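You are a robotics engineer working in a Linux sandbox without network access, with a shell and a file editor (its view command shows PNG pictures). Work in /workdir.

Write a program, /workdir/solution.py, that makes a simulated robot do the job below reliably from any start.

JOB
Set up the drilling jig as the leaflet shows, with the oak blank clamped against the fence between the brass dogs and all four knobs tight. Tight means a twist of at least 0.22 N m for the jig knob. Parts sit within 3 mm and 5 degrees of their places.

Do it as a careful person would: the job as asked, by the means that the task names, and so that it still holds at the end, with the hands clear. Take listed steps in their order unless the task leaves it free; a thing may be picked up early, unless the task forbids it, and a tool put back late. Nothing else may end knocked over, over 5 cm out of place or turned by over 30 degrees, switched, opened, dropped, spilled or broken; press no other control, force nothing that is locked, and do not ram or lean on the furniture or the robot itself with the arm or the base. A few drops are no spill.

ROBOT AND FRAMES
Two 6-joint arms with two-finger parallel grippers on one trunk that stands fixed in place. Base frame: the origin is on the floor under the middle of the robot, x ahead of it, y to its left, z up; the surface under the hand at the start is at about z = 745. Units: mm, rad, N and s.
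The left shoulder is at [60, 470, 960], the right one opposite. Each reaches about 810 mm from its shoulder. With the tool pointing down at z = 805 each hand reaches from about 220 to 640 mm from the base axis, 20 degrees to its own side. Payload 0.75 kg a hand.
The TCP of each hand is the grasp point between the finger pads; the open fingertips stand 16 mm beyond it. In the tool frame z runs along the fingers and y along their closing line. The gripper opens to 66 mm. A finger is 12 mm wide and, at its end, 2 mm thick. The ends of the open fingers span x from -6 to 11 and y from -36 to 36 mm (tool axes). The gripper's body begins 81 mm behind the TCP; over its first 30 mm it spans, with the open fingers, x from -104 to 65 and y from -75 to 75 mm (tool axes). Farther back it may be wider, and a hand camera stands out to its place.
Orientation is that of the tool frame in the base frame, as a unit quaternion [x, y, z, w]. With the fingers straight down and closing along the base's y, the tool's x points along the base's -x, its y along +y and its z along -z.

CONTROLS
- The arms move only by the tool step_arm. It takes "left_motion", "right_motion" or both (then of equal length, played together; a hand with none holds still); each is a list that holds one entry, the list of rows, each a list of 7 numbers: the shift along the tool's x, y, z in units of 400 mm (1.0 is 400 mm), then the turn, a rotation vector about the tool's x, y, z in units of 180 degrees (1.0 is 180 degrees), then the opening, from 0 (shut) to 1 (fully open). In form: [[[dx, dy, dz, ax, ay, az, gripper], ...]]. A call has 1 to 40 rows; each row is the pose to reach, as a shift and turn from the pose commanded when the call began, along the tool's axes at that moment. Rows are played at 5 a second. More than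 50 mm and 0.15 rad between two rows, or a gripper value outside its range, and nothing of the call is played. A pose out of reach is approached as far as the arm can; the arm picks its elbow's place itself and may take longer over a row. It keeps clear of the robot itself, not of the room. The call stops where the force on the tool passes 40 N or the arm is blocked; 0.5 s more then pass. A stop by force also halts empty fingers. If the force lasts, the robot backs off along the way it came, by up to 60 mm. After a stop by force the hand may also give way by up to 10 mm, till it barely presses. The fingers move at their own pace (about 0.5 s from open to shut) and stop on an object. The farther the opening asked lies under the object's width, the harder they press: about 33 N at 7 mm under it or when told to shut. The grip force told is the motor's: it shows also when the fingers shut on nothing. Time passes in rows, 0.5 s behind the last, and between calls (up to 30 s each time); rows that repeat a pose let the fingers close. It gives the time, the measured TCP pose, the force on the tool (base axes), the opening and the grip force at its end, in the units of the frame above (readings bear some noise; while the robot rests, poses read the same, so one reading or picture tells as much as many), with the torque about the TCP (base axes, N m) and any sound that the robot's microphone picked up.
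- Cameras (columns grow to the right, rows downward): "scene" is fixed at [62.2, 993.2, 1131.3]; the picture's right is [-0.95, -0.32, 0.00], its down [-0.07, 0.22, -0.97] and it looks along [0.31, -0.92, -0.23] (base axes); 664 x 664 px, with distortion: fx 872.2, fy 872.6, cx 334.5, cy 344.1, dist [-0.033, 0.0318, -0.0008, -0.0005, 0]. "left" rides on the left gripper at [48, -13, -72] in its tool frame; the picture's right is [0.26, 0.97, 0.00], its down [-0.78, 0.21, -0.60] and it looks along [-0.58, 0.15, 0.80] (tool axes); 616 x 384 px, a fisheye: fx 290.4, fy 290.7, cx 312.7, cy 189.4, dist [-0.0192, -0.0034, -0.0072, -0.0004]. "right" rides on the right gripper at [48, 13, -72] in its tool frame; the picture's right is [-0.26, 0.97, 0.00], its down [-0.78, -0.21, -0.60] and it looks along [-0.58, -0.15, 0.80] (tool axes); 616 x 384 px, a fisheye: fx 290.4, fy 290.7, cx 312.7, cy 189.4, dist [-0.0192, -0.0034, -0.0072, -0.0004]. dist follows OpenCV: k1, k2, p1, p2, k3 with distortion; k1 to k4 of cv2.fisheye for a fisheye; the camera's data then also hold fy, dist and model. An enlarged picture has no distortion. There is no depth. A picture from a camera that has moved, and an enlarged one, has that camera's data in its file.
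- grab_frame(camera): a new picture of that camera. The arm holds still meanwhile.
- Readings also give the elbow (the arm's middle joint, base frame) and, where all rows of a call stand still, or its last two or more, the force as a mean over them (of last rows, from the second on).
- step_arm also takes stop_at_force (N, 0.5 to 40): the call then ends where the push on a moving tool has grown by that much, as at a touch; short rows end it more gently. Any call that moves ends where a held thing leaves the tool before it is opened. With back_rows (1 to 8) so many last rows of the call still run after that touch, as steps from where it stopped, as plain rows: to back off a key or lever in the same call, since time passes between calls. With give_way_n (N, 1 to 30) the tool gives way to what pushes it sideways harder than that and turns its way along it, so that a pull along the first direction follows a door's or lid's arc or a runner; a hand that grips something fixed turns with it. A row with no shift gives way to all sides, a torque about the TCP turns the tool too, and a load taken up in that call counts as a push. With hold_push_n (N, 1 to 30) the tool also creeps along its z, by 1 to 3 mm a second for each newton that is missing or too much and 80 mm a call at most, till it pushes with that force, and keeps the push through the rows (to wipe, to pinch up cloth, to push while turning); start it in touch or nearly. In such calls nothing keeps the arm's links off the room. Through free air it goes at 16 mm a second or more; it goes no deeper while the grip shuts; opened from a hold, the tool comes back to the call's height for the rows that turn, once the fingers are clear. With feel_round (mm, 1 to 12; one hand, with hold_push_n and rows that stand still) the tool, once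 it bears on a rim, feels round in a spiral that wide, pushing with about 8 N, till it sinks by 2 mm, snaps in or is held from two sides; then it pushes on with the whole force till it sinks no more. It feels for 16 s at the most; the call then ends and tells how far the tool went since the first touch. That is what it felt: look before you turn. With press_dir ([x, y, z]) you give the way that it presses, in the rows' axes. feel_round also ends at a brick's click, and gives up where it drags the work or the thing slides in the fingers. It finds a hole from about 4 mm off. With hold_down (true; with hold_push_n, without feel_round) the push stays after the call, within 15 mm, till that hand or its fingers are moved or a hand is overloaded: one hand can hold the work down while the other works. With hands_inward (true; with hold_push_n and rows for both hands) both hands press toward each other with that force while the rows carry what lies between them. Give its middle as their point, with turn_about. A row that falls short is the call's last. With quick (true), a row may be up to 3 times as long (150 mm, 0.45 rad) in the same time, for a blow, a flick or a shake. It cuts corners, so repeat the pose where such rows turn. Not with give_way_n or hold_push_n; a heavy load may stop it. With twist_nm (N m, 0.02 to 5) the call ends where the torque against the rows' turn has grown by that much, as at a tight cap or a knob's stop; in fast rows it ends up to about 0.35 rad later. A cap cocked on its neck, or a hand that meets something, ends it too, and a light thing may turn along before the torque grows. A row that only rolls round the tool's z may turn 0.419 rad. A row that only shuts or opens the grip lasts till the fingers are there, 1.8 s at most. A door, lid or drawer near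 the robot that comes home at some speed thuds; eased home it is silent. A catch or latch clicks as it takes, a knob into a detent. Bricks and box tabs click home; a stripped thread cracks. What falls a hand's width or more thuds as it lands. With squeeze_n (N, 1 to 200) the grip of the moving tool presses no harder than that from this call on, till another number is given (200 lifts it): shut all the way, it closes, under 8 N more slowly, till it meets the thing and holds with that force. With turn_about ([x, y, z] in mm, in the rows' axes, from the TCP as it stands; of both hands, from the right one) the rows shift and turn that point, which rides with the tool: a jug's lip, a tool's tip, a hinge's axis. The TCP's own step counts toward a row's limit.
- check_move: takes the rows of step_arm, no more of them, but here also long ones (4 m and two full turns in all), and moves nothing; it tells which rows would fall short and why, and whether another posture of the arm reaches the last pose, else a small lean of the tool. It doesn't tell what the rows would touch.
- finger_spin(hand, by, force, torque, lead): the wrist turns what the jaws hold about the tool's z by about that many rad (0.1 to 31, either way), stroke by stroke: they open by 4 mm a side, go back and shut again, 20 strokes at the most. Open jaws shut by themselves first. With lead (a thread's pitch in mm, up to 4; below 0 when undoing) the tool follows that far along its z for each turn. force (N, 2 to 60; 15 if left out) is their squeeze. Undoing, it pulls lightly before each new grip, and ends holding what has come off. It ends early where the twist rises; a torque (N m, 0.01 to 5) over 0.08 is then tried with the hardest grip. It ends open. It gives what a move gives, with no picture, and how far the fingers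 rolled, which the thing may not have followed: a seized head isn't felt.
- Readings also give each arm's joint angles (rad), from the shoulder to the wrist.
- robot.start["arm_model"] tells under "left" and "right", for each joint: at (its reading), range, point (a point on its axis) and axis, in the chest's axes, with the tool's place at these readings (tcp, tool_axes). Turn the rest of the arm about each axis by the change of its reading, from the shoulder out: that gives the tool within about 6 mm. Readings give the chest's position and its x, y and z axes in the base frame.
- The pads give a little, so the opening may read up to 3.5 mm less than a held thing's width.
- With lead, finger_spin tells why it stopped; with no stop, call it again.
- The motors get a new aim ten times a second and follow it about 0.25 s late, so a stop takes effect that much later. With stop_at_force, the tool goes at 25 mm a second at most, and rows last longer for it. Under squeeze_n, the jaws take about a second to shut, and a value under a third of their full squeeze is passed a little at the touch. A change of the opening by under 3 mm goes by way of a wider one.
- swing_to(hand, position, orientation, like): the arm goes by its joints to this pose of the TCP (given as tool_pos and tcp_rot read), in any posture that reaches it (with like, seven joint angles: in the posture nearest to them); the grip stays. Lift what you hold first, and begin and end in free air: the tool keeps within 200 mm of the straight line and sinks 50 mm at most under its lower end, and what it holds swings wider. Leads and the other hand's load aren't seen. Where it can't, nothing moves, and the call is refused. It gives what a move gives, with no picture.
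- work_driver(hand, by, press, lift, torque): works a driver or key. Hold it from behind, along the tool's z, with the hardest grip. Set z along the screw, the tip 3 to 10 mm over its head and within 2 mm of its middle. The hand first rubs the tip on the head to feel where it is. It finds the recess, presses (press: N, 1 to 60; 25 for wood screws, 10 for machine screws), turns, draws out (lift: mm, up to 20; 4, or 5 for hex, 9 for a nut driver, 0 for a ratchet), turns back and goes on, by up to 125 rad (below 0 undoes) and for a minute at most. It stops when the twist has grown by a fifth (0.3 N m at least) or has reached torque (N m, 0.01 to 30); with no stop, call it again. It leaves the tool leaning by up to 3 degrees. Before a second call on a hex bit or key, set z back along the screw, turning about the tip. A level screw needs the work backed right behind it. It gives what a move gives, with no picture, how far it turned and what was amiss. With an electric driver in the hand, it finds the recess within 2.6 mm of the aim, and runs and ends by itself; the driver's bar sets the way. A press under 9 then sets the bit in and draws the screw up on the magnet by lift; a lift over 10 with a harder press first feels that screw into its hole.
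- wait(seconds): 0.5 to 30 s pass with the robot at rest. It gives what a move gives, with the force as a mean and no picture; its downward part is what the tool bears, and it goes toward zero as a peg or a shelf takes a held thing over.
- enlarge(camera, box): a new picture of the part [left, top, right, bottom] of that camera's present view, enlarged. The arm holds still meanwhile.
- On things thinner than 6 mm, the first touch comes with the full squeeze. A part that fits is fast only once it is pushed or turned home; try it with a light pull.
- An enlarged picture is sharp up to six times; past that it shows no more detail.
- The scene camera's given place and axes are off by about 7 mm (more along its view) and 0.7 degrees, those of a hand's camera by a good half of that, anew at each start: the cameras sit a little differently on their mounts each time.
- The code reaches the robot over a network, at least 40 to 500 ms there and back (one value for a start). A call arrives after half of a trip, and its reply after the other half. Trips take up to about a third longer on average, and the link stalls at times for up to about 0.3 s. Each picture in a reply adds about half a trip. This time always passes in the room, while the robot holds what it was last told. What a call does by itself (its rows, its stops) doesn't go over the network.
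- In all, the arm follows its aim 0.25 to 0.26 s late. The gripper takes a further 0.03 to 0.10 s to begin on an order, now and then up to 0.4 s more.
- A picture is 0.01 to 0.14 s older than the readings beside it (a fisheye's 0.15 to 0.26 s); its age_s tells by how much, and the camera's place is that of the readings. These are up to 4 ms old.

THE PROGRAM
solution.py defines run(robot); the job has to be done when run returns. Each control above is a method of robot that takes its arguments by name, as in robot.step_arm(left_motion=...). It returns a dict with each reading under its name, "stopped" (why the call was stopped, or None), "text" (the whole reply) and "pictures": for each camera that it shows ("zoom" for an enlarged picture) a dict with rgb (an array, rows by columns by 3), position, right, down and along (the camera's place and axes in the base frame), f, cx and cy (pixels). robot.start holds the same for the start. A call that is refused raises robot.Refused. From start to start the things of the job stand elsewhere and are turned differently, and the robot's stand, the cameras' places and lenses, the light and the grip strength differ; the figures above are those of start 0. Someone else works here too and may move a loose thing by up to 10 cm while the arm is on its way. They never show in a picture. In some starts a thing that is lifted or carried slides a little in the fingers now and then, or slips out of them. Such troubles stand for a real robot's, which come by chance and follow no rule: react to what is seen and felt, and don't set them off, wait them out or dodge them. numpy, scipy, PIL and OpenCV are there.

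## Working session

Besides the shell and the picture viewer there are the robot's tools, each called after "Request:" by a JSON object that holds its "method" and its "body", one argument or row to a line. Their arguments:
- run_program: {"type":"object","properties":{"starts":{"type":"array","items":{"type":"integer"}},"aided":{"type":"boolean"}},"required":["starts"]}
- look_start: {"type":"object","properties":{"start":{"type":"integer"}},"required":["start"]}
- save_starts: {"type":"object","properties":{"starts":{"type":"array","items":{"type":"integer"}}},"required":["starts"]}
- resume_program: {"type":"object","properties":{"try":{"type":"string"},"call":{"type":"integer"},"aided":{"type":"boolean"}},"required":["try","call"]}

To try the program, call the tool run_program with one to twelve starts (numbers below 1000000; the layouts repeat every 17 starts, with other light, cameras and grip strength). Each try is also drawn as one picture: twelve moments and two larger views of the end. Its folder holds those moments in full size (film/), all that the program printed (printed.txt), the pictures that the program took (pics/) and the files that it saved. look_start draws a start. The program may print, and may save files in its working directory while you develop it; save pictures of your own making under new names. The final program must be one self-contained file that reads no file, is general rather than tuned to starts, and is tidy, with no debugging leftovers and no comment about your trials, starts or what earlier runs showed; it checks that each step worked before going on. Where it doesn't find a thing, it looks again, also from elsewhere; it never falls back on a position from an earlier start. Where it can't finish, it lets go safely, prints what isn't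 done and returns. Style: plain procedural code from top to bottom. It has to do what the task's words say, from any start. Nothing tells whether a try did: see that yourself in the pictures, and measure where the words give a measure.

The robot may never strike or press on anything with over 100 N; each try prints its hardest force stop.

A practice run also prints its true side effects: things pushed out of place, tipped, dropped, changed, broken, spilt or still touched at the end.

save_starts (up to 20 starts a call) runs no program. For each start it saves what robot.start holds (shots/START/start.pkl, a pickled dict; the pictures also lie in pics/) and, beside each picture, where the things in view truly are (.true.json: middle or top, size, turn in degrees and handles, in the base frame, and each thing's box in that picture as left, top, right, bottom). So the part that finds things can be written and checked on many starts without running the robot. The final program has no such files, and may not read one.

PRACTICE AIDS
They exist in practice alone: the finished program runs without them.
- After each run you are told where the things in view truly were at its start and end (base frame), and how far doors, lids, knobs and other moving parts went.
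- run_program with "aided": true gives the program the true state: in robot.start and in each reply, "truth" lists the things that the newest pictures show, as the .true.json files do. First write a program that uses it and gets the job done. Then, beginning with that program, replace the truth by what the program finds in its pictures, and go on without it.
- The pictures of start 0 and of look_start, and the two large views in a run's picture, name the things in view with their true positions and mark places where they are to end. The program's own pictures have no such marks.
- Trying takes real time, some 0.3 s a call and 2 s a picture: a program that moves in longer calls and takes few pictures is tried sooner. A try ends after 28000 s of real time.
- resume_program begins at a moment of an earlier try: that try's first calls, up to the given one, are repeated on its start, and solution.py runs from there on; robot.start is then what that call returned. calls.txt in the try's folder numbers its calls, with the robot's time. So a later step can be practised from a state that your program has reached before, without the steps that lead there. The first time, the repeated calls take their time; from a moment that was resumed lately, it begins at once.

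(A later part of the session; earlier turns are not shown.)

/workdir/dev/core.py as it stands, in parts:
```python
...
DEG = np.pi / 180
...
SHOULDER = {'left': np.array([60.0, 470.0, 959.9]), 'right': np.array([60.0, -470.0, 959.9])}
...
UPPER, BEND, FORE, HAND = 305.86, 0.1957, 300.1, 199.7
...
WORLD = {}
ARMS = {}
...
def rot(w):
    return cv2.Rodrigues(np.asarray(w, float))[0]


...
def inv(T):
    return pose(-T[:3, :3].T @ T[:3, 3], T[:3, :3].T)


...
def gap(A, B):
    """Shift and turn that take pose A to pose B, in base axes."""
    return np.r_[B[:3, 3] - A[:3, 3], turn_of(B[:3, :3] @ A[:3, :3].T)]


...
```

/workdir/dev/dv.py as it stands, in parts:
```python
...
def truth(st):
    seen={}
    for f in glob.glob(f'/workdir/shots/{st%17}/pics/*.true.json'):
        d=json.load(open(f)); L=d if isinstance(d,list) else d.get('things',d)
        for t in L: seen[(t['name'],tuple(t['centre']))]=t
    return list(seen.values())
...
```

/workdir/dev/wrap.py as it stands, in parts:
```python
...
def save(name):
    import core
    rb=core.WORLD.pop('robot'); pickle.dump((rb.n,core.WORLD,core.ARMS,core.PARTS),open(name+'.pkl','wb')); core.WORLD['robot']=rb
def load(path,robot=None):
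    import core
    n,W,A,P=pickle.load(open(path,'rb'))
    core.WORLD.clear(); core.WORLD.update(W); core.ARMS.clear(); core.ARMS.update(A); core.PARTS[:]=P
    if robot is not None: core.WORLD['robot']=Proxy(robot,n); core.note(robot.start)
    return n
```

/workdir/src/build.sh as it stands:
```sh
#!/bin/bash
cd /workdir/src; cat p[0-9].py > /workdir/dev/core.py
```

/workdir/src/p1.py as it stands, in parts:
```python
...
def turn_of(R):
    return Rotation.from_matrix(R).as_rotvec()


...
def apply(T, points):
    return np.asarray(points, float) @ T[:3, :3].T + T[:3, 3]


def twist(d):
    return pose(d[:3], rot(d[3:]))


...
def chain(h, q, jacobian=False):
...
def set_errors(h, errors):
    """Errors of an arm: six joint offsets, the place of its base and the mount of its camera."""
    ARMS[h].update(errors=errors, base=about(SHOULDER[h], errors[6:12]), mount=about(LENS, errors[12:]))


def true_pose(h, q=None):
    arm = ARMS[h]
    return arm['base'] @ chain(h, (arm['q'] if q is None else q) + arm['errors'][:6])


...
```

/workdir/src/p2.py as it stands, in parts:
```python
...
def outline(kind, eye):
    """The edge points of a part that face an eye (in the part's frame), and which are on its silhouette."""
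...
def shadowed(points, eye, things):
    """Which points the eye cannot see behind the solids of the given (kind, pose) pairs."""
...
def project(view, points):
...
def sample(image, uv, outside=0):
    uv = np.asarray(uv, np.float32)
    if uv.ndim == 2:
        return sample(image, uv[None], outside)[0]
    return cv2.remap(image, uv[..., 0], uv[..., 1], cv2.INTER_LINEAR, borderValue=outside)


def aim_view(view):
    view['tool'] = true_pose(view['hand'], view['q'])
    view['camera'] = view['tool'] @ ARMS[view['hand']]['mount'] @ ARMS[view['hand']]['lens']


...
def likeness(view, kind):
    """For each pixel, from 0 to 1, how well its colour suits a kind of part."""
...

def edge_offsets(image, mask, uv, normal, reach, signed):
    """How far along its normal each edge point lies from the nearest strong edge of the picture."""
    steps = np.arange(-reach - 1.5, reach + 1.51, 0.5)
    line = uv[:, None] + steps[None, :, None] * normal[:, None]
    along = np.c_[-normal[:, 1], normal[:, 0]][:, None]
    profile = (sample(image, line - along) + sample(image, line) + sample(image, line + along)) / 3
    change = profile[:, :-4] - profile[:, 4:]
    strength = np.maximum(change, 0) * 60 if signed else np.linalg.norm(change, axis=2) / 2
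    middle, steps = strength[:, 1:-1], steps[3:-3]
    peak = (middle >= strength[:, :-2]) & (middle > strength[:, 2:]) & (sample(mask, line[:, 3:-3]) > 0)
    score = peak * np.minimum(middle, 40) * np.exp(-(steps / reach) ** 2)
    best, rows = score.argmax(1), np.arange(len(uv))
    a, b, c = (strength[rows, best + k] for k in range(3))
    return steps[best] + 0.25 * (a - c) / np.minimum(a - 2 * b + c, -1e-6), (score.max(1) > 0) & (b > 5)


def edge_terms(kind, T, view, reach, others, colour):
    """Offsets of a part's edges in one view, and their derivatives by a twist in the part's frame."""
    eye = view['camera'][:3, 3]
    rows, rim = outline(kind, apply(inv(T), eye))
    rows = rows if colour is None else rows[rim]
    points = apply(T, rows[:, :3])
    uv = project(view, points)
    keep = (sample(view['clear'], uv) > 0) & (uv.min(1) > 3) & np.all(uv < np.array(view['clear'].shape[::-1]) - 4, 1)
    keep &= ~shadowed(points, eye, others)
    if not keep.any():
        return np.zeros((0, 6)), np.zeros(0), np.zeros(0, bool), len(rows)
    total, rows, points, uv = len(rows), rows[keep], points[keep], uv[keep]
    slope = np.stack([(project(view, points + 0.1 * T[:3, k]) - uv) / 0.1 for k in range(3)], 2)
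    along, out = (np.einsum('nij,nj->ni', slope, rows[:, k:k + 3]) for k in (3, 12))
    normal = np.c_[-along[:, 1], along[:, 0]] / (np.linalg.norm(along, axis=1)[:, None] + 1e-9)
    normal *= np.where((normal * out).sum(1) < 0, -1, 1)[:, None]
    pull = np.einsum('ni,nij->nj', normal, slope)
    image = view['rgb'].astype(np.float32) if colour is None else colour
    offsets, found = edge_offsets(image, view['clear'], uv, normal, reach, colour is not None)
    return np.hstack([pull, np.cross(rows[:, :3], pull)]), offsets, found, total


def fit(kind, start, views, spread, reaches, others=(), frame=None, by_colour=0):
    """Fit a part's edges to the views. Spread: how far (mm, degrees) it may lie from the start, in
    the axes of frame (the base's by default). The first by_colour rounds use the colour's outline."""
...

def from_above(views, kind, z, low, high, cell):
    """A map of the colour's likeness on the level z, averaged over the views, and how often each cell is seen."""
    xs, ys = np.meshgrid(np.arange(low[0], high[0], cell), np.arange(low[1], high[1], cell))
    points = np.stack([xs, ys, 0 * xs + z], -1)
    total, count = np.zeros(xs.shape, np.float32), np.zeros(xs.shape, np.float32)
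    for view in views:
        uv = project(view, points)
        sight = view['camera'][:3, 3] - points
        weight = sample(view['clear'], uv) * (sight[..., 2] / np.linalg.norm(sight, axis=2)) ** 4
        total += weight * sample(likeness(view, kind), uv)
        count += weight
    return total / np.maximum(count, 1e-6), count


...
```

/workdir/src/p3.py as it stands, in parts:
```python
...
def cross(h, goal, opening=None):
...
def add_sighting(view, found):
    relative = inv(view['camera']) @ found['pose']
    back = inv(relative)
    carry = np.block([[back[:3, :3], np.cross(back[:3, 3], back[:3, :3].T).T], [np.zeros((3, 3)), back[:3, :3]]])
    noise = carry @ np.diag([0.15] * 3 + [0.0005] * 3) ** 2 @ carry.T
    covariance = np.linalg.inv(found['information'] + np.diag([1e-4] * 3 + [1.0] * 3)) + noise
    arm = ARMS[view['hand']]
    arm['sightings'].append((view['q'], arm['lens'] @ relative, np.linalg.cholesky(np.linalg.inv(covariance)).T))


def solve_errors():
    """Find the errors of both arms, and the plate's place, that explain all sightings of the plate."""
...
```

Request:
{"method": "run_program", "body": {
  "starts": [0,3,4,6,7,8,10,11,12,14,15,16]
}}

```text
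start 0: the program ran to its end; ended at 109 s after 55 calls; force stops 0; side effects: none; picture: runs/012_start0/film.png
truly, at the start (base frame, mm): drilling jig plate middle [470.0, -170.0, 796.0], turned -90.0 degrees; square insert middle [450.0, 50.0, 765.0], turned -90.0 degrees; cherry fence middle [320.0, -170.0, 774.0], turned -90.0 degrees; oak blank middle [535.0, -450.0, 765.0], turned -90.0 degrees; brass dog middle [535.0, 40.0, 776.0], turned -90.0 degrees; blue heel post middle [388.0, 193.0, 778.0], turned 73.0 degrees; red clamp arm middle [410.0, -458.0, 763.0], turned 90.0 degrees; brass dog middle [535.0, 100.0, 776.0], turned -90.0 degrees; blue heel post middle [528.0, 165.0, 778.0], turned 71.0 degrees; red clamp arm middle [367.0, -590.0, 752.0], turned -90.0 degrees; wide washer middle [358.0, 40.0, 765.0], turned -90.0 degrees; wide washer middle [358.0, -380.0, 765.0], turned -90.0 degrees; wide washer middle [302.0, 40.0, 765.0], turned -90.0 degrees; wide washer middle [302.0, -380.0, 765.0], turned -90.0 degrees; jig knob middle [315.0, 110.0, 767.0], turned -90.0 degrees; jig knob middle [315.0, -450.0, 767.0], turned -90.0 degrees
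truly, at the end (base frame, mm): drilling jig plate middle [470.0, -170.0, 796.0], turned -90.0 degrees; square insert middle [450.0, 50.0, 765.0], turned -90.0 degrees; cherry fence middle [320.0, -170.0, 774.0], turned -90.0 degrees; oak blank middle [535.0, -450.0, 765.0], turned -90.0 degrees; brass dog middle [535.0, 40.0, 776.0], turned -90.0 degrees; blue heel post middle [388.0, 193.0, 778.0], turned 73.0 degrees; red clamp arm middle [410.0, -458.0, 763.0], turned 90.0 degrees; brass dog middle [535.0, 100.0, 776.0], turned -90.0 degrees; blue heel post middle [528.0, 165.0, 778.0], turned 71.0 degrees; red clamp arm middle [367.0, -590.0, 752.0], turned -90.0 degrees; wide washer middle [358.0, 40.0, 765.0], turned -90.0 degrees; wide washer middle [358.0, -380.0, 765.0], turned -90.0 degrees; wide washer middle [302.0, 40.0, 765.0], turned -90.0 degrees; wide washer middle [302.0, -380.0, 765.0], turned -90.0 degrees; jig knob middle [315.0, 110.0, 767.0], turned -90.0 degrees; jig knob middle [315.0, -450.0, 767.0], turned -90.0 degrees
[ 474.81 -167.27] 0.5 5.9 177

start 3: the program ran to its end; ended at 115 s after 55 calls; force stops 0; side effects: none; picture: runs/012_start3/film.png
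truly, at the start (base frame, mm): drilling jig plate middle [470.0, -170.0, 796.0], turned -90.0 degrees; square insert middle [437.0, 27.0, 765.0], turned -88.0 degrees; cherry fence middle [320.0, -170.0, 774.0], turned -90.0 degrees; oak blank middle [535.0, -450.0, 765.0], turned -90.0 degrees; brass dog middle [535.0, 40.0, 776.0], turned -90.0 degrees; blue heel post middle [528.0, 168.0, 778.0], turned -110.0 degrees; red clamp arm middle [385.0, -593.0, 759.0], turned 64.0 degrees; brass dog middle [535.0, 100.0, 776.0], turned -90.0 degrees; blue heel post middle [226.0, 6.0, 753.0], turned -85.0 degrees; red clamp arm middle [636.0, -443.0, 758.0], turned 103.0 degrees; wide washer middle [358.0, 40.0, 765.0], turned -90.0 degrees; wide washer middle [358.0, -380.0, 765.0], turned -90.0 degrees; wide washer middle [302.0, 40.0, 765.0], turned -90.0 degrees; wide washer middle [302.0, -380.0, 765.0], turned -90.0 degrees; jig knob middle [315.0, 110.0, 767.0], turned -90.0 degrees; jig knob middle [315.0, -450.0, 767.0], turned -90.0 degrees
truly, at the end (base frame, mm): drilling jig plate middle [470.0, -170.0, 796.0], turned -90.0 degrees; square insert middle [437.0, 27.0, 765.0], turned -88.0 degrees; cherry fence middle [320.0, -170.0, 774.0], turned -90.0 degrees; oak blank middle [535.0, -450.0, 765.0], turned -90.0 degrees; brass dog middle [535.0, 40.0, 776.0], turned -90.0 degrees; blue heel post middle [528.0, 168.0, 778.0], turned -110.0 degrees; red clamp arm middle [385.0, -593.0, 759.0], turned 64.0 degrees; brass dog middle [535.0, 100.0, 776.0], turned -90.0 degrees; blue heel post middle [226.0, 6.0, 753.0], turned -85.0 degrees; red clamp arm middle [636.0, -443.0, 758.0], turned 103.0 degrees; wide washer middle [358.0, 40.0, 765.0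], turned -90.0 degrees; wide washer middle [358.0, -380.0, 765.0], turned -90.0 degrees; wide washer middle [302.0, 40.0, 765.0], turned -90.0 degrees; wide washer middle [302.0, -380.0, 765.0], turned -90.0 degrees; jig knob middle [315.0, 110.0, 767.0], turned -90.0 degrees; jig knob middle [315.0, -450.0, 767.0], turned -90.0 degrees
[ 470.19 -169.75] -0.2 5.9 168

start 4: the program ran to its end; ended at 94 s after 55 calls; force stops 0; side effects: none; picture: runs/012_start4/film.png
truly, at the start (base frame, mm): drilling jig plate middle [520.0, -70.0, 796.0], turned -90.0 degrees; square insert middle [484.0, 150.0, 765.0], turned 22.0 degrees; cherry fence middle [370.0, -70.0, 774.0], turned -90.0 degrees; oak blank middle [585.0, -350.0, 765.0], turned -90.0 degrees; brass dog middle [585.0, 140.0, 776.0], turned -90.0 degrees; blue heel post middle [429.0, 264.0, 778.0], turned -99.0 degrees; red clamp arm middle [660.0, -403.0, 757.0], turned 9.0 degrees; brass dog middle [585.0, 200.0, 776.0], turned -90.0 degrees; blue heel post middle [287.0, 40.0, 767.0], turned -150.0 degrees; red clamp arm middle [412.0, -494.0, 752.0], turned -81.0 degrees; wide washer middle [408.0, 140.0, 765.0], turned -90.0 degrees; wide washer middle [408.0, -280.0, 765.0], turned -90.0 degrees; wide washer middle [352.0, 140.0, 765.0], turned -90.0 degrees; wide washer middle [352.0, -280.0, 765.0], turned -90.0 degrees; jig knob middle [365.0, 210.0, 767.0], turned -90.0 degrees; jig knob middle [365.0, -350.0, 767.0], turned -90.0 degrees
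truly, at the end (base frame, mm): drilling jig plate middle [520.0, -70.0, 796.0], turned -90.0 degrees; square insert middle [484.0, 150.0, 765.0], turned 22.0 degrees; cherry fence middle [370.0, -70.0, 774.0], turned -90.0 degrees; oak blank middle [585.0, -350.0, 765.0], turned -90.0 degrees; brass dog middle [585.0, 140.0, 776.0], turned -90.0 degrees; blue heel post middle [429.0, 264.0, 778.0], turned -99.0 degrees; red clamp arm middle [660.0, -403.0, 757.0], turned 9.0 degrees; brass dog middle [585.0, 200.0, 776.0], turned -90.0 degrees; blue heel post middle [287.0, 40.0, 767.0], turned -150.0 degrees; red clamp arm middle [412.0, -494.0, 752.0], turned -81.0 degrees; wide washer middle [408.0, 140.0, 765.0], turned -90.0 degrees; wide washer middle [408.0, -280.0, 765.0], turned -90.0 degrees; wide washer middle [352.0, 140.0, 765.0], turned -90.0 degrees; wide washer middle [352.0, -280.0, 765.0], turned -90.0 degrees; jig knob middle [365.0, 210.0, 767.0], turned -90.0 degrees; jig knob middle [365.0, -350.0, 767.0], turned -90.0 degrees
[523.29 -71.9 ] 0.1 4.5 156

start 6: the program ran to its end; ended at 91 s after 55 calls; force stops 0; side effects: none; picture: runs/012_start6/film.png
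truly, at the start (base frame, mm): drilling jig plate middle [520.0, -170.0, 796.0], turned -90.0 degrees; square insert middle [529.0, 34.0, 765.0], turned 75.0 degrees; cherry fence middle [370.0, -170.0, 774.0], turned -90.0 degrees; oak blank middle [585.0, -450.0, 765.0], turned -90.0 degrees; brass dog middle [602.0, 53.0, 776.0], turned -179.0 degrees; blue heel post middle [480.0, 171.0, 778.0], turned 140.0 degrees; red clamp arm middle [501.0, -589.0, 760.0], turned -124.0 degrees; brass dog middle [585.0, 100.0, 776.0], turned -90.0 degrees; blue heel post middle [586.0, 200.0, 778.0], turned 114.0 degrees; red clamp arm middle [483.0, -474.0, 763.0], turned -42.0 degrees; wide washer middle [408.0, 40.0, 765.0], turned -90.0 degrees; wide washer middle [408.0, -380.0, 765.0], turned -90.0 degrees; wide washer middle [352.0, 40.0, 765.0], turned -90.0 degrees; wide washer middle [352.0, -380.0, 765.0], turned -90.0 degrees; jig knob middle [365.0, 110.0, 767.0], turned -90.0 degrees; jig knob middle [365.0, -450.0, 767.0], turned -90.0 degrees
truly, at the end (base frame, mm): drilling jig plate middle [520.0, -170.0, 796.0], turned -90.0 degrees; square insert middle [529.0, 34.0, 765.0], turned 75.0 degrees; cherry fence middle [370.0, -170.0, 774.0], turned -90.0 degrees; oak blank middle [585.0, -450.0, 765.0], turned -90.0 degrees; brass dog middle [602.0, 53.0, 776.0], turned -179.0 degrees; blue heel post middle [480.0, 171.0, 778.0], turned 140.0 degrees; red clamp arm middle [501.0, -589.0, 760.0], turned -124.0 degrees; brass dog middle [585.0, 100.0, 776.0], turned -90.0 degrees; blue heel post middle [586.0, 200.0, 778.0], turned 114.0 degrees; red clamp arm middle [483.0, -474.0, 763.0], turned -42.0 degrees; wide washer middle [408.0, 40.0,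 765.0], turned -90.0 degrees; wide washer middle [408.0, -380.0, 765.0], turned -90.0 degrees; wide washer middle [352.0, 40.0, 765.0], turned -90.0 degrees; wide washer middle [352.0, -380.0, 765.0], turned -90.0 degrees; jig knob middle [365.0, 110.0, 767.0], turned -90.0 degrees; jig knob middle [365.0, -450.0, 767.0], turned -90.0 degrees
[ 521.92 -170.22] 0.1 8.2 174

start 7: the program ran to its end; ended at 101 s after 55 calls; force stops 0; side effects: none; picture: runs/012_start7/film.png
truly, at the start (base frame, mm): drilling jig plate middle [470.0, -170.0, 796.0], turned -90.0 degrees; square insert middle [450.0, 50.0, 765.0], turned -90.0 degrees; cherry fence middle [322.0, -184.0, 774.0], turned 83.0 degrees; oak blank middle [535.0, -450.0, 765.0], turned -90.0 degrees; brass dog middle [545.0, 45.0, 776.0], turned 134.0 degrees; blue heel post middle [502.0, 67.0, 778.0], turned 132.0 degrees; red clamp arm middle [438.0, -429.0, 763.0], turned -26.0 degrees; brass dog middle [535.0, 100.0, 776.0], turned -90.0 degrees; blue heel post middle [501.0, 168.0, 778.0], turned -124.0 degrees; red clamp arm middle [369.0, -587.0, 757.0], turned 2.0 degrees; wide washer middle [358.0, 40.0, 765.0], turned -90.0 degrees; wide washer middle [358.0, -380.0, 765.0], turned -90.0 degrees; wide washer middle [302.0, 40.0, 765.0], turned -90.0 degrees; wide washer middle [302.0, -380.0, 765.0], turned -90.0 degrees; jig knob middle [315.0, 110.0, 767.0], turned -90.0 degrees; jig knob middle [315.0, -450.0, 767.0], turned -90.0 degrees
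truly, at the end (base frame, mm): drilling jig plate middle [470.0, -170.0, 796.0], turned -90.0 degrees; square insert middle [450.0, 50.0, 765.0], turned -90.0 degrees; cherry fence middle [322.0, -184.0, 774.0], turned 83.0 degrees; oak blank middle [535.0, -450.0, 765.0], turned -90.0 degrees; brass dog middle [545.0, 45.0, 776.0], turned 134.0 degrees; blue heel post middle [502.0, 67.0, 778.0], turned 132.0 degrees; red clamp arm middle [438.0, -429.0, 763.0], turned -26.0 degrees; brass dog middle [535.0, 100.0, 776.0], turned -90.0 degrees; blue heel post middle [501.0, 168.0, 778.0], turned -124.0 degrees; red clamp arm middle [369.0, -587.0, 757.0], turned 2.0 degrees; wide washer middle [358.0, 40.0, 765.0], turned -90.0 degrees; wide washer middle [358.0, -380.0, 765.0], turned -90.0 degrees; wide washer middle [302.0, 40.0, 765.0], turned -90.0 degrees; wide washer middle [302.0, -380.0, 765.0], turned -90.0 degrees; jig knob middle [315.0, 110.0, 767.0], turned -90.0 degrees; jig knob middle [315.0, -450.0, 767.0], turned -90.0 degrees
[ 471.65 -172.61] -0.1 6.9 174

start 8: the program ran to its end; ended at 87 s after 55 calls; force stops 0; side effects: none; picture: runs/012_start8/film.png
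truly, at the start (base frame, mm): drilling jig plate middle [520.0, -220.0, 796.0], turned -90.0 degrees; square insert middle [305.0, -79.0, 765.0], turned 12.0 degrees; cherry fence middle [370.0, -220.0, 774.0], turned -90.0 degrees; oak blank middle [585.0, -500.0, 765.0], turned -90.0 degrees; brass dog middle [585.0, -10.0, 776.0], turned -90.0 degrees; blue heel post middle [477.0, 70.0, 778.0], turned -33.0 degrees; red clamp arm middle [479.0, -448.0, 763.0], turned 12.0 degrees; brass dog middle [579.0, 68.0, 776.0], turned 58.0 degrees; blue heel post middle [630.0, 66.0, 778.0], turned 75.0 degrees; red clamp arm middle [412.0, -638.0, 759.0], turned 74.0 degrees; wide washer middle [408.0, -10.0, 765.0], turned -90.0 degrees; wide washer middle [408.0, -430.0, 765.0], turned -90.0 degrees; wide washer middle [352.0, -10.0, 765.0], turned -90.0 degrees; wide washer middle [352.0, -430.0, 765.0], turned -90.0 degrees; jig knob middle [365.0, 60.0, 767.0], turned -90.0 degrees; jig knob middle [365.0, -500.0, 767.0], turned -90.0 degrees
truly, at the end (base frame, mm): drilling jig plate middle [520.0, -220.0, 796.0], turned -90.0 degrees; square insert middle [305.0, -79.0, 765.0], turned 12.0 degrees; cherry fence middle [370.0, -220.0, 774.0], turned -90.0 degrees; oak blank middle [585.0, -500.0, 765.0], turned -90.0 degrees; brass dog middle [585.0, -10.0, 776.0], turned -90.0 degrees; blue heel post middle [477.0, 70.0, 778.0], turned -33.0 degrees; red clamp arm middle [479.0, -448.0, 763.0], turned 12.0 degrees; brass dog middle [579.0, 68.0, 776.0], turned 58.0 degrees; blue heel post middle [630.0, 66.0, 778.0], turned 75.0 degrees; red clamp arm middle [412.0, -638.0, 759.0], turned 74.0 degrees; wide washer middle [408.0, -10.0, 765.0], turned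 -90.0 degrees; wide washer middle [408.0, -430.0, 765.0], turned -90.0 degrees; wide washer middle [352.0, -10.0, 765.0], turned -90.0 degrees; wide washer middle [352.0, -430.0, 765.0], turned -90.0 degrees; jig knob middle [365.0, 60.0, 767.0], turned -90.0 degrees; jig knob middle [365.0, -500.0, 767.0], turned -90.0 degrees
[ 522.16 -215.55] 0.7 9.1 150

start 10: the program ran to its end; ended at 96 s after 55 calls; force stops 0; side effects: none; picture: runs/012_start10/film.png
truly, at the start (base frame, mm): drilling jig plate middle [520.0, -170.0, 796.0], turned -90.0 degrees; square insert middle [500.0, 50.0, 765.0], turned -90.0 degrees; cherry fence middle [370.0, -170.0, 774.0], turned -90.0 degrees; oak blank middle [576.0, -466.0, 765.0], turned 174.0 degrees; brass dog middle [585.0, 40.0, 776.0], turned -90.0 degrees; blue heel post middle [309.0, -110.0, 778.0], turned -130.0 degrees; red clamp arm middle [485.0, -538.0, 763.0], turned 81.0 degrees; brass dog middle [585.0, 100.0, 776.0], turned -90.0 degrees; blue heel post middle [547.0, 12.0, 778.0], turned 166.0 degrees; red clamp arm middle [573.0, -360.0, 763.0], turned 94.0 degrees; wide washer middle [408.0, 40.0, 765.0], turned -90.0 degrees; wide washer middle [408.0, -380.0, 765.0], turned -90.0 degrees; wide washer middle [352.0, 40.0, 765.0], turned -90.0 degrees; wide washer middle [352.0, -380.0, 765.0], turned -90.0 degrees; jig knob middle [349.0, 104.0, 767.0], turned 48.0 degrees; jig knob middle [345.0, -455.0, 767.0], turned -97.0 degrees
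truly, at the end (base frame, mm): drilling jig plate middle [520.0, -170.0, 796.0], turned -90.0 degrees; square insert middle [500.0, 50.0, 765.0], turned -90.0 degrees; cherry fence middle [370.0, -170.0, 774.0], turned -90.0 degrees; oak blank middle [576.0, -466.0, 765.0], turned 174.0 degrees; brass dog middle [585.0, 40.0, 776.0], turned -90.0 degrees; blue heel post middle [309.0, -110.0, 778.0], turned -130.0 degrees; red clamp arm middle [485.0, -538.0, 763.0], turned 81.0 degrees; brass dog middle [585.0, 100.0, 776.0], turned -90.0 degrees; blue heel post middle [547.0, 12.0, 778.0], turned 166.0 degrees; red clamp arm middle [573.0, -360.0, 763.0], turned 94.0 degrees; wide washer middle [408.0, 40.0, 765.0], turned -90.0 degrees; wide washer middle [408.0, -380.0, 765.0], turned -90.0 degrees; wide washer middle [352.0, 40.0, 765.0], turned -90.0 degrees; wide washer middle [352.0, -380.0, 765.0], turned -90.0 degrees; jig knob middle [349.0, 104.0, 767.0], turned 48.0 degrees; jig knob middle [345.0, -455.0, 767.0], turned -97.0 degrees
[ 532.68 -168.07] 0.2 10.2 171

start 11: the program ran to its end; ended at 99 s after 55 calls; force stops 0; side effects: none; picture: runs/012_start11/film.png
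truly, at the start (base frame, mm): drilling jig plate middle [520.0, -320.0, 796.0], turned -90.0 degrees; square insert middle [309.0, -270.0, 765.0], turned -113.0 degrees; cherry fence middle [370.0, -320.0, 774.0], turned -90.0 degrees; oak blank middle [585.0, -600.0, 765.0], turned -90.0 degrees; brass dog middle [585.0, -110.0, 776.0], turned -90.0 degrees; blue heel post middle [628.0, -107.0, 778.0], turned -107.0 degrees; red clamp arm middle [508.0, -661.0, 763.0], turned -176.0 degrees; brass dog middle [585.0, -50.0, 776.0], turned -90.0 degrees; blue heel post middle [453.0, 43.0, 778.0], turned 95.0 degrees; red clamp arm middle [447.0, -719.0, 763.0], turned 2.0 degrees; wide washer middle [408.0, -110.0, 765.0], turned -90.0 degrees; wide washer middle [408.0, -530.0, 765.0], turned -90.0 degrees; wide washer middle [352.0, -110.0, 765.0], turned -90.0 degrees; wide washer middle [352.0, -530.0, 765.0], turned -90.0 degrees; jig knob middle [365.0, -40.0, 767.0], turned -90.0 degrees; jig knob middle [365.0, -600.0, 767.0], turned -90.0 degrees
truly, at the end (base frame, mm): drilling jig plate middle [520.0, -320.0, 796.0], turned -90.0 degrees; square insert middle [309.0, -270.0, 765.0], turned -113.0 degrees; cherry fence middle [370.0, -320.0, 774.0], turned -90.0 degrees; oak blank middle [585.0, -600.0, 765.0], turned -90.0 degrees; brass dog middle [585.0, -110.0, 776.0], turned -90.0 degrees; red clamp arm middle [508.0, -661.0, 763.0], turned -176.0 degrees; brass dog middle [585.0, -50.0, 776.0], turned -90.0 degrees; blue heel post middle [453.0, 43.0, 778.0], turned 95.0 degrees; red clamp arm middle [447.0, -719.0, 763.0], turned 2.0 degrees; wide washer middle [408.0, -110.0, 765.0], turned -90.0 degrees; wide washer middle [408.0,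 -530.0, 765.0], turned -90.0 degrees; wide washer middle [352.0, -110.0, 765.0], turned -90.0 degrees; wide washer middle [352.0, -530.0, 765.0], turned -90.0 degrees; jig knob middle [365.0, -40.0, 767.0], turned -90.0 degrees; jig knob middle [365.0, -600.0, 767.0], turned -90.0 degrees; jig knob middle [360.0, 31.0, 767.0], turned 139.0 degrees
[ 517.82 -320.67] 0.1 4.4 176

start 12: the program ran to its end; ended at 102 s after 56 calls; force stops 0; side effects: none; picture: runs/012_start12/film.png
truly, at the start (base frame, mm): drilling jig plate middle [470.0, -170.0, 796.0], turned -90.0 degrees; square insert middle [411.0, 34.0, 765.0], turned -6.0 degrees; cherry fence middle [320.0, -170.0, 774.0], turned -90.0 degrees; oak blank middle [535.0, -450.0, 765.0], turned -90.0 degrees; brass dog middle [535.0, 40.0, 776.0], turned -90.0 degrees; blue heel post middle [241.0, 178.0, 767.0], turned -178.0 degrees; red clamp arm middle [460.0, -430.0, 763.0], turned 0.0 degrees; brass dog middle [535.0, 100.0, 776.0], turned -90.0 degrees; blue heel post middle [439.0, 186.0, 778.0], turned -67.0 degrees; red clamp arm middle [404.0, -430.0, 763.0], turned 0.0 degrees; wide washer middle [358.0, 40.0, 765.0], turned -90.0 degrees; wide washer middle [358.0, -380.0, 765.0], turned -90.0 degrees; wide washer middle [302.0, 40.0, 765.0], turned -90.0 degrees; wide washer middle [302.0, -380.0, 765.0], turned -90.0 degrees; jig knob middle [315.0, 110.0, 767.0], turned -90.0 degrees; jig knob middle [315.0, -450.0, 767.0], turned -90.0 degrees
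truly, at the end (base frame, mm): drilling jig plate middle [470.0, -170.0, 796.0], turned -90.0 degrees; square insert middle [411.0, 34.0, 765.0], turned -6.0 degrees; cherry fence middle [320.0, -170.0, 774.0], turned -90.0 degrees; oak blank middle [535.0, -450.0, 765.0], turned -90.0 degrees; brass dog middle [535.0, 40.0, 776.0], turned -90.0 degrees; blue heel post middle [241.0, 178.0, 767.0], turned -178.0 degrees; red clamp arm middle [460.0, -430.0, 763.0], turned 0.0 degrees; brass dog middle [535.0, 100.0, 776.0], turned -90.0 degrees; blue heel post middle [439.0, 186.0, 778.0], turned -67.0 degrees; red clamp arm middle [404.0, -430.0, 763.0], turned 0.0 degrees; wide washer middle [358.0, 40.0, 765.0], turned -90.0 degrees; wide washer middle [358.0, -380.0, 765.0], turned -90.0 degrees; wide washer middle [302.0, 40.0, 765.0], turned -90.0 degrees; wide washer middle [302.0, -380.0, 765.0], turned -90.0 degrees; jig knob middle [315.0, 110.0, 767.0], turned -90.0 degrees; jig knob middle [315.0, -450.0, 767.0], turned -90.0 degrees
[ 469.35 -171.45] -0.2 8.6 177

start 14: the program ran to its end; ended at 107 s after 55 calls; force stops 0; side effects: none; picture: runs/012_start14/film.png
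truly, at the start (base frame, mm): drilling jig plate middle [520.0, -220.0, 796.0], turned -90.0 degrees; square insert middle [520.0, 6.0, 765.0], turned -10.0 degrees; cherry fence middle [370.0, -220.0, 774.0], turned -90.0 degrees; oak blank middle [585.0, -500.0, 765.0], turned -90.0 degrees; brass dog middle [585.0, -10.0, 776.0], turned -90.0 degrees; blue heel post middle [428.0, 44.0, 778.0], turned -79.0 degrees; red clamp arm middle [484.0, -628.0, 762.0], turned 12.0 degrees; brass dog middle [601.0, 49.0, 776.0], turned -95.0 degrees; blue heel post middle [286.0, -70.0, 767.0], turned 40.0 degrees; red clamp arm middle [384.0, -648.0, 752.0], turned -106.0 degrees; wide washer middle [408.0, -10.0, 765.0], turned -90.0 degrees; wide washer middle [408.0, -430.0, 765.0], turned -90.0 degrees; wide washer middle [352.0, -10.0, 765.0], turned -90.0 degrees; wide washer middle [352.0, -430.0, 765.0], turned -90.0 degrees; jig knob middle [365.0, 60.0, 767.0], turned -90.0 degrees; jig knob middle [365.0, -500.0, 767.0], turned -90.0 degrees
truly, at the end (base frame, mm): drilling jig plate middle [520.0, -220.0, 796.0], turned -90.0 degrees; square insert middle [520.0, 6.0, 765.0], turned -10.0 degrees; cherry fence middle [370.0, -220.0, 774.0], turned -90.0 degrees; oak blank middle [585.0, -500.0, 765.0], turned -90.0 degrees; brass dog middle [585.0, -10.0, 776.0], turned -90.0 degrees; blue heel post middle [428.0, 44.0, 778.0], turned -79.0 degrees; red clamp arm middle [484.0, -628.0, 762.0], turned 12.0 degrees; brass dog middle [601.0, 49.0, 776.0], turned -95.0 degrees; blue heel post middle [286.0, -70.0, 767.0], turned 40.0 degrees; red clamp arm middle [384.0, -648.0, 752.0], turned -106.0 degrees; wide washer middle [408.0, -10.0, 765.0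], turned -90.0 degrees; wide washer middle [408.0, -430.0, 765.0], turned -90.0 degrees; wide washer middle [352.0, -10.0, 765.0], turned -90.0 degrees; wide washer middle [352.0, -430.0, 765.0], turned -90.0 degrees; jig knob middle [365.0, 60.0, 767.0], turned -90.0 degrees; jig knob middle [365.0, -500.0, 767.0], turned -90.0 degrees
[ 526.85 -222.5 ] -0.3 3.8 187

start 15: the program ran to its end; ended at 94 s after 55 calls; force stops 0; side effects: none; picture: runs/012_start15/film.png
truly, at the start (base frame, mm): drilling jig plate middle [520.0, -120.0, 796.0], turned -90.0 degrees; square insert middle [306.0, 24.0, 765.0], turned -75.0 degrees; cherry fence middle [370.0, -120.0, 774.0], turned -90.0 degrees; oak blank middle [585.0, -400.0, 765.0], turned -90.0 degrees; brass dog middle [585.0, 90.0, 776.0], turned -90.0 degrees; blue heel post middle [276.0, 103.0, 753.0], turned -89.0 degrees; red clamp arm middle [638.0, -450.0, 763.0], turned -179.0 degrees; brass dog middle [585.0, 150.0, 776.0], turned -90.0 degrees; blue heel post middle [531.0, 243.0, 778.0], turned 147.0 degrees; red clamp arm middle [494.0, -477.0, 763.0], turned -20.0 degrees; wide washer middle [408.0, 90.0, 765.0], turned -90.0 degrees; wide washer middle [408.0, -330.0, 765.0], turned -90.0 degrees; wide washer middle [352.0, 90.0, 765.0], turned -90.0 degrees; wide washer middle [352.0, -330.0, 765.0], turned -90.0 degrees; jig knob middle [365.0, 160.0, 767.0], turned -90.0 degrees; jig knob middle [365.0, -400.0, 767.0], turned -90.0 degrees
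truly, at the end (base frame, mm): drilling jig plate middle [520.0, -120.0, 796.0], turned -90.0 degrees; square insert middle [306.0, 24.0, 765.0], turned -75.0 degrees; cherry fence middle [370.0, -120.0, 774.0], turned -90.0 degrees; oak blank middle [585.0, -400.0, 765.0], turned -90.0 degrees; brass dog middle [585.0, 90.0, 776.0], turned -90.0 degrees; blue heel post middle [276.0, 103.0, 753.0], turned -89.0 degrees; red clamp arm middle [638.0, -450.0, 763.0], turned -179.0 degrees; brass dog middle [585.0, 150.0, 776.0], turned -90.0 degrees; blue heel post middle [531.0, 243.0, 778.0], turned 147.0 degrees; red clamp arm middle [494.0, -477.0, 763.0], turned -20.0 degrees; wide washer middle [408.0, 90.0, 765.0], turned -90.0 degrees; wide washer middle [408.0, -330.0, 765.0], turned -90.0 degrees; wide washer middle [352.0, 90.0, 765.0], turned -90.0 degrees; wide washer middle [352.0, -330.0, 765.0], turned -90.0 degrees; jig knob middle [365.0, 160.0, 767.0], turned -90.0 degrees; jig knob middle [365.0, -400.0, 767.0], turned -90.0 degrees
[ 515.67 -118.7 ] 0.1 8.0 154

start 16: the program ran to its end; ended at 95 s after 55 calls; force stops 0; side effects: none; picture: runs/012_start16/film.png
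truly, at the start (base frame, mm): drilling jig plate middle [520.0, -70.0, 796.0], turned -90.0 degrees; square insert middle [307.0, 27.0, 765.0], turned -166.0 degrees; cherry fence middle [370.0, -70.0, 774.0], turned -90.0 degrees; oak blank middle [568.0, -334.0, 765.0], turned 53.0 degrees; brass dog middle [585.0, 140.0, 776.0], turned -90.0 degrees; blue heel post middle [528.0, 119.0, 778.0], turned -45.0 degrees; red clamp arm middle [315.0, -325.0, 763.0], turned 180.0 degrees; brass dog middle [585.0, 200.0, 776.0], turned -90.0 degrees; blue heel post middle [563.0, 263.0, 778.0], turned -138.0 degrees; red clamp arm middle [454.0, -330.0, 763.0], turned 0.0 degrees; wide washer middle [408.0, 140.0, 765.0], turned -90.0 degrees; wide washer middle [408.0, -280.0, 765.0], turned -90.0 degrees; wide washer middle [352.0, 140.0, 765.0], turned -90.0 degrees; wide washer middle [352.0, -280.0, 765.0], turned -90.0 degrees; jig knob middle [365.0, 210.0, 767.0], turned -90.0 degrees; jig knob middle [373.0, -357.0, 767.0], turned -36.0 degrees
truly, at the end (base frame, mm): drilling jig plate middle [520.0, -70.0, 796.0], turned -90.0 degrees; square insert middle [307.0, 27.0, 765.0], turned -166.0 degrees; cherry fence middle [370.0, -70.0, 774.0], turned -90.0 degrees; oak blank middle [568.0, -334.0, 765.0], turned 53.0 degrees; brass dog middle [585.0, 140.0, 776.0], turned -90.0 degrees; blue heel post middle [528.0, 119.0, 778.0], turned -45.0 degrees; red clamp arm middle [315.0, -325.0, 763.0], turned 180.0 degrees; brass dog middle [585.0, 200.0, 776.0], turned -90.0 degrees; blue heel post middle [563.0, 263.0, 778.0], turned -138.0 degrees; red clamp arm middle [454.0, -330.0, 763.0], turned 0.0 degrees; wide washer middle [408.0, 140.0, 765.0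], turned -90.0 degrees; wide washer middle [408.0, -280.0, 765.0], turned -90.0 degrees; wide washer middle [352.0, 140.0, 765.0], turned -90.0 degrees; wide washer middle [352.0, -280.0, 765.0], turned -90.0 degrees; jig knob middle [365.0, 210.0, 767.0], turned -90.0 degrees; jig knob middle [373.0, -357.0, 767.0], turned -36.0 degrees
[515.76 -69.85] 0.2 4.1 174
```

```bash
cd /workdir; ls runs | tail -12 | tr '\n' ' '; grep -c . runs/012*/out.txt | tr '\n' ' '; grep False runs/012*/out.txt
```

```text
012_start0 012_start10 012_start11 012_start12 012_start14 012_start15 012_start16 012_start3 012_start4 012_start6 012_start7 012_start8 runs/012_start0/out.txt:25 runs/012_start10/out.txt:25 runs/012_start11/out.txt:25 runs/012_start12/out.txt:25 runs/012_start14/out.txt:25 runs/012_start15/out.txt:25 runs/012_start16/out.txt:25 runs/012_start3/out.txt:25 runs/012_start4/out.txt:25 runs/012_start6/out.txt:24 runs/012_start7/out.txt:25 runs/012_start8/out.txt:25 
```

```bash
cd /workdir/src; python - <<'E'
s=open('p2.py').read()
old=s[s.index("def edge_offsets"):s.index("def from_above")]
new='''def edge_offsets(image, mask, uv, normal, reach, signed):
    """How far along its normal each edge point lies from the nearest strong edge of the picture,
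    whether there is one, and how much brighter its inner side is (from -1 to 1)."""
    steps = np.arange(-reach - 1.5, reach + 1.51, 0.5)
    line = uv[:, None] + steps[None, :, None] * normal[:, None]
    along = np.c_[-normal[:, 1], normal[:, 0]][:, None]
    profile = (sample(image, line - along) + sample(image, line) + sample(image, line + along)) / 3
    change = profile[:, :-4] - profile[:, 4:]
    strength = np.maximum(change, 0) * 60 if signed else np.linalg.norm(change, axis=2) / 2
    middle, steps = strength[:, 1:-1], steps[3:-3]
    peak = (middle >= strength[:, :-2]) & (middle > strength[:, 2:]) & (sample(mask, line[:, 3:-3]) > 0)
    score = peak * np.minimum(middle, 40) * np.exp(-(steps / reach) ** 2)
    best, rows = score.argmax(1), np.arange(len(uv))
    a, b, c = (strength[rows, best + k] for k in range(3))
    glare = 0 * b if signed else np.tanh(change[rows, best + 1].mean(1) / 60)
    return steps[best] + 0.25 * (a - c) / np.minimum(a - 2 * b + c, -1e-6), (score.max(1) > 0) & (b > 5), glare


def edge_terms(kind, T, view, image, reach, others):
    """Offsets of a part's edges in one view, and their derivatives by a twist in the part's frame
    and by glare, which widens whatever is bright. A grey image is a colour's likeness."""
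    eye = view['camera'][:3, 3]
    rows, rim = outline(kind, apply(inv(T), eye))
    rows = rows[rim] if image.ndim == 2 else rows
    points = apply(T, rows[:, :3])
    uv = project(view, points)
    keep = (sample(view['clear'], uv) > 0) & (uv.min(1) > 3) & np.all(uv < np.array(view['clear'].shape[::-1]) - 4, 1)
    keep &= ~shadowed(points, eye, others)
    if not keep.any():
        return np.zeros((0, 7)), np.zeros(0), np.zeros(0, bool), len(rows)
    total, rows, points, uv = len(rows), rows[keep], points[keep], uv[keep]
    slope = np.stack([(project(view, points + 0.1 * T[:3, k]) - uv) / 0.1 for k in range(3)], 2)
    along, out = (np.einsum('nij,nj->ni', slope, rows[:, k:k + 3]) for k in (3, 12))
    normal = np.c_[-along[:, 1], along[:, 0]] / (np.linalg.norm(along, axis=1)[:, None] + 1e-9)
    normal *= np.where((normal * out).sum(1) < 0, -1, 1)[:, None]
    pull = np.einsum('ni,nij->nj', normal, slope)
    offsets, found, glare = edge_offsets(image, view['clear'], uv, normal, reach, image.ndim == 2)
    return np.c_[pull, np.cross(rows[:, :3], pull), glare], offsets, found, total


def fit(kind, start, views, spread, reaches, others=(), frame=None, by_colour=0):
    """Fit a part's edges to the views. Spread: how far (mm, degrees) it may lie from the start, in
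    the axes of frame (the base's by default). The first by_colour rounds use the colour's outline."""
    axes = start[:3, :3] if frame is None else frame[:3, :3].T @ start[:3, :3]
    root = np.diag([0, 0, 0, 0, 0, 0, 1 / 0.4])
    root[:6, :6] = np.kron(np.eye(2), axes) / (np.array(spread) * [1, 1, 1, DEG, DEG, DEG])[:, None]
    prior, T = root.T @ root, start
    images = [likeness(view, kind) for view in views] if by_colour else None
    for k, reach in enumerate(reaches):
        if k == by_colour:
            images = [view['rgb'].astype(np.float32) for view in views]
        terms = [edge_terms(kind, T, view, image, reach, others) for view, image in zip(views, images)]
        J, offsets, found = (np.concatenate([term[n] for term in terms]) for n in range(3))
        away = inv(start) @ T
        away, d = np.r_[away[:3, 3], turn_of(away[:3, :3]), 0], np.zeros(7)
        for width in (1.0, 0.5, 0.3, 0.25, 0.25):
            weight = found / (1 + ((offsets - J @ d) / (width * reach)) ** 2) ** 2 / (0.3 * reach) ** 2
            information = J.T @ (J * weight[:, None]) + prior
            d = np.linalg.solve(information, J.T @ (weight * offsets) - prior @ away)
        T = T @ twist(d[:6])
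    good = int((found & (np.abs(offsets - J @ d) < 0.9)).sum())
    return dict(pose=T, good=good, match=good / max(len(found), 1), seen=len(found) / max(sum(t[3] for t in terms), 1),
                covariance=np.linalg.inv(information)[:6, :6], glare=d[6])


'''
s=s.replace(old,new)
open('p2.py','w').write(s)
s=open('p3.py').read()
s=s.replace("np.linalg.inv(found['information'] + np.diag([1e-4] * 3 + [1.0] * 3)) + noise","found['covariance'] + noise")
open('p3.py','w').write(s)
E
./build.sh; cd ../dev; cat > t10.py <<'E'
from dv import *
import wrap as W,sys
for st in (0,3,4,6,7,8,10,11,12,14,15,16):
    W.load(f'../runs/012_start{st}/survey.pkl'); V=WORLD['views']
    for a in ARMS.values(): a['sightings']=[]
    G=[];M=[]
    for v in V[:17]:
        f=fit('plate',WORLD['plate']['pose'],[v],(15,15,15,3,3,3),(6,4,3,2,2)); G.append(f['glare']); M.append(f['match'])
        if f['match']>.5: add_sighting(v,f)
    t=time.time(); m=solve_errors(); t=time.time()-t
    pl=[x for x in truth(st) if 'plate' in x['name']][0]
    print(st,np.round(WORLD['plate']['pose'][:2,3]-pl['centre'][:2],1),'glare %.2f %.2f'%(np.median(G[:9]),np.median(G[9:])),'match %.2f'%min(M),np.round(m).astype(int),'%.2f'%t)
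    for v in V: aim_view(v)
    WORLD['robot']=type('R',(),{'n':55})(); W.save(f'sv{st}')
E
python t10.py
```

```text
0 [4.9 2.8] glare 0.05 0.05 match 0.91 [4 5 3 3 4 2 3 4 6 4 4 3 2 4 2 1 4] 0.20
3 [0.3 0.4] glare 0.14 0.06 match 0.93 [1 1 2 1 2 2 1 1 2 3 4 1 2 2 6 3 5] 0.19
4 [ 3.4 -1.9] glare 0.22 0.33 match 0.88 [1 3 1 2 3 2 3 4 2 1 1 2 2 2 4 3 1] 0.19
6 [2.3 0.6] glare 0.51 0.08 match 0.82 [3 3 4 3 2 1 4 2 3 6 2 4 5 4 6 5 6] 0.19
7 [ 1.9 -2.5] glare 0.28 0.20 match 0.88 [2 3 4 4 3 2 3 3 1 4 4 2 3 2 3 6 4] 0.22
8 [2.2 4.6] glare 0.10 0.09 match 0.93 [4 6 1 4 4 4 2 2 5 3 3 3 9 3 5 7 4] 0.19
10 [12.4  2.9] glare 0.40 0.14 match 0.84 [3 2 2 2 2 2 2 2 9 6 4 8 5 7 9 6 5] 0.19
11 [-2.1 -0.4] glare 0.09 0.10 match 0.90 [4 1 2 1 2 1 2 1 2 1 2 3 1 1 2 2 1] 0.22
12 [-0.7 -1.4] glare 0.04 0.11 match 0.90 [8 2 4 4 4 1 3 4 3 4 5 8 5 2 5 5 5] 0.19
14 [ 7.  -2.6] glare 0.24 0.18 match 0.91 [2 2 2 2 2 1 2 2 2 2 2 2 2 3 2 1 1] 0.20
15 [-4.3  1.2] glare 0.15 0.29 match 0.91 [3 3 4 6 2 7 4 3 7 3 4 2 4 2 7 4 2] 0.19
16 [-4.2  0.2] glare 0.11 0.06 match 0.91 [3 2 2 1 4 1 3 2 2 2 1 4 2 1 3 2 2] 0.19
```

```bash
cd /workdir/dev; cat > t11.py <<'E'
from dv import *
import wrap as W,sys
from scipy.optimize import least_squares
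def grav(h,q):
    T,J=chain(h,q,True); base=rot(q[0]*Z); elbow=SHOULDER[h]+UPPER*base@rot((q[1]+BEND)*Y)[:,2]; wrist=T[:3,3]-HAND*T[:3,2]
    P=[SHOULDER[h],SHOULDER[h],elbow,wrist,wrist,wrist]; A=J[3:].T
    pts=[(SHOULDER[h]+elbow)/2,(elbow+wrist)/2,(wrist+T[:3,3])/2]; first=[2,3,6]
    return np.array([sum(m*9.81e-3*np.cross(p-P[j],-Z)@A[j] for p,m,f in zip(pts,(.8,.8,.9),first) if j<f) for j in range(6)])
for st in (0,8,10,12,15):
    W.load(f'sv{st}.pkl'); Tp=WORLD['plate']['pose']
    for h in ('right','left'):
        arm=ARMS[h]; S=arm['sightings']; Q=np.array([s[0] for s in S]); GV=np.array([grav(h,q) for q in Q]); sg=np.sign(np.diff(np.vstack([Q[:1]*0,Q]),axis=0))
        e0=arm['errors'].copy(); sc=np.array([0.04]*6+[4.]*3+[.007]*3+[5.]*3+[.007]*3); o=[]
        for name,ex in (('none',0*GV),('grav',GV*.01),('lash',sg*.005),('gain',(Q-Q.mean(0))*.01),('gsign',np.tanh(GV*5)*.01)):
            def res(x,phys=False):
                set_errors(h,x[:18]*sc); r=[]
                for (q,rel,root),g in zip(S,ex):
                    C=true_pose(h,q+g*x[18:]); D=inv(Tp)@C@arm['mount']@rel
                    r.append(gap(C,Tp@inv(arm['mount']@rel))*[1,1,1,57,57,57] if phys else root@np.r_[D[:3,3],turn_of(D[:3,:3])])
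                return np.array(r) if phys else np.r_[np.ravel(r),x]
            r=least_squares(res,np.r_[e0/sc,np.zeros(6)],max_nfev=6); p=res(r.x,True)
            o.append('%s %.0f (%.2f %.2f)'%(name,2*r.cost,p[:,:3].std(),p[:,3:].std())+(str(np.round(r.x[18:],1)) if name=='grav' else ''))
        print(st,h,*o)
E
python t11.py
```

```text
0 right none 117 (0.39 0.09) grav 90 (0.40 0.09)[-0.   0.  -0.4 -0.1 -0.1  0. ] lash 93 (0.37 0.09) gain 75 (0.43 0.09) gsign 103 (0.41 0.09)
0 left none 108 (0.49 0.11) grav 92 (0.49 0.11)[-0.  -0.   0.5  0.  -0.1  0. ] lash 66 (0.47 0.10) gain 91 (0.51 0.10) gsign 105 (0.49 0.11)
8 right none 242 (0.48 0.11) grav 241 (0.49 0.11)[-0.  -0.   0.1  0.1 -0.1  0. ] lash 141 (0.39 0.10) gain 218 (0.48 0.10) gsign 241 (0.49 0.11)
8 left none 124 (0.39 0.08) grav 107 (0.36 0.07)[-0.  -0.1  0.5  1.   0.5  0. ] lash 64 (0.31 0.06) gain 109 (0.41 0.07) gsign 120 (0.39 0.07)
10 right none 426 (0.90 0.16) grav 289 (0.78 0.16)[-0.  -0.  -0.4  0.2 -0.4  0. ] lash 220 (0.77 0.16) gain 216 (0.76 0.15) gsign 294 (0.78 0.16)
10 left none 43 (0.35 0.05) grav 34 (0.30 0.05)[-0.  -0.   0.2  0.1 -0.5  0. ] lash 24 (0.32 0.04) gain 37 (0.30 0.05) gsign 38 (0.34 0.05)
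12 right none 236 (0.64 0.16) grav 181 (0.68 0.16)[-0.   0.  -0.4  0.3  1.   0. ] lash 122 (0.58 0.16) gain 201 (0.64 0.15) gsign 223 (0.63 0.16)
12 left none 141 (0.51 0.11) grav 92 (0.49 0.09)[-0.   0.1 -0.7 -0.4  1.   0. ] lash 85 (0.44 0.09) gain 93 (0.44 0.08) gsign 123 (0.47 0.10)
15 right none 189 (0.42 0.10) grav 172 (0.44 0.10)[ 0.   0.  -0.2  0.2  0.6  0. ] lash 159 (0.46 0.10) gain 170 (0.46 0.10) gsign 174 (0.42 0.10)
15 left none 142 (0.41 0.11) grav 117 (0.38 0.10)[ 0.  -0.   0.3  1.   0.2  0. ] lash 94 (0.39 0.08) gain 100 (0.38 0.08) gsign 127 (0.39 0.10)
```

```bash
cd /workdir/dev; cat > t12.py <<'E'
from dv import *
import wrap as W,sys
for st in (10,12,8):
    W.load(f'sv{st}.pkl'); Tp=WORLD['plate']['pose']
    for h,V in (('right',WORLD['views'][:9]),('left',WORLD['views'][9:17])):
        A=[];B=[]
        for v in V:
            T=fit('plate',Tp,[v],(15,15,15,3,3,3),(4,3,2,2))['pose']; im=v['rgb'].astype(np.float32)
            J,o,f,_=edge_terms('plate',T,v,im,2,()); cols=[]
            rows,_=outline('plate',apply(inv(T),v['camera'][:3,3])); P=apply(T,rows[:,:3]); uv=project(v,P)
            keep=(sample(v['clear'],uv)>0)&(uv.min(1)>3)&np.all(uv<np.array([612,380]),1); P=P[keep];uv=uv[keep];rows=rows[keep]
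            sl=np.stack([(project(v,P+.1*T[:3,k])-uv)/.1 for k in range(3)],2); n=np.array([np.linalg.lstsq(s.T,j,rcond=None)[0] for s,j in zip(sl,J[:,:3])])
            for key,d in(('f',1),('fy',1),('cx',1),('cy',1),('dist',np.array([.01,0,0,0]))):
                v2=dict(v); v2[key]=v[key]+d; cols.append(((project(v2,P)-uv)*n).sum(1))
            K=np.array(cols).T; w=f&(abs(o)<.8); Pj=np.eye(w.sum())-J[w]@np.linalg.pinv(J[w]); A.append(Pj@K[w]);B.append(Pj@o[w])
        A=np.vstack(A);B=np.concatenate(B); x=np.linalg.lstsq(A,B,rcond=None)[0]
        print(st,h,x,np.sqrt(np.diag(np.linalg.inv(A.T@A)))*B.std(),'%.3f %.3f'%(B.std(),(B-A@x).std()),v['f'],v['cx'],v['cy'],v['dist']*100)
E
python t12.py
```

```text
10 right [ 0.92  0.6   0.18 -0.26  0.03] [0.17 0.2  0.37 0.4  0.07] 0.219 0.217 290.4 312.7 189.4 [-1.92 -0.34 -0.72 -0.04]
10 left [ 0.2  -0.3   0.87 -0.15 -0.14] [0.13 0.18 0.44 0.33 0.05] 0.198 0.196 290.4 312.7 189.4 [-1.92 -0.34 -0.72 -0.04]
12 right [ 0.73  0.59  0.3  -0.59 -0.28] [0.16 0.19 0.3  0.37 0.05] 0.202 0.200 290.4 312.7 189.4 [-1.92 -0.34 -0.72 -0.04]
12 left [ 0.2  -0.73  1.25  0.21 -0.01] [0.13 0.17 0.39 0.31 0.04] 0.190 0.185 290.4 312.7 189.4 [-1.92 -0.34 -0.72 -0.04]
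8 right [ 0.58  0.41  0.94 -0.43 -0.3 ] [0.17 0.18 0.29 0.29 0.05] 0.203 0.200 290.4 312.7 189.4 [-1.92 -0.34 -0.72 -0.04]
8 left [ 0.11 -0.39  1.15  0.14 -0.05] [0.13 0.19 0.52 0.36 0.05] 0.194 0.193 290.4 312.7 189.4 [-1.92 -0.34 -0.72 -0.04]
```

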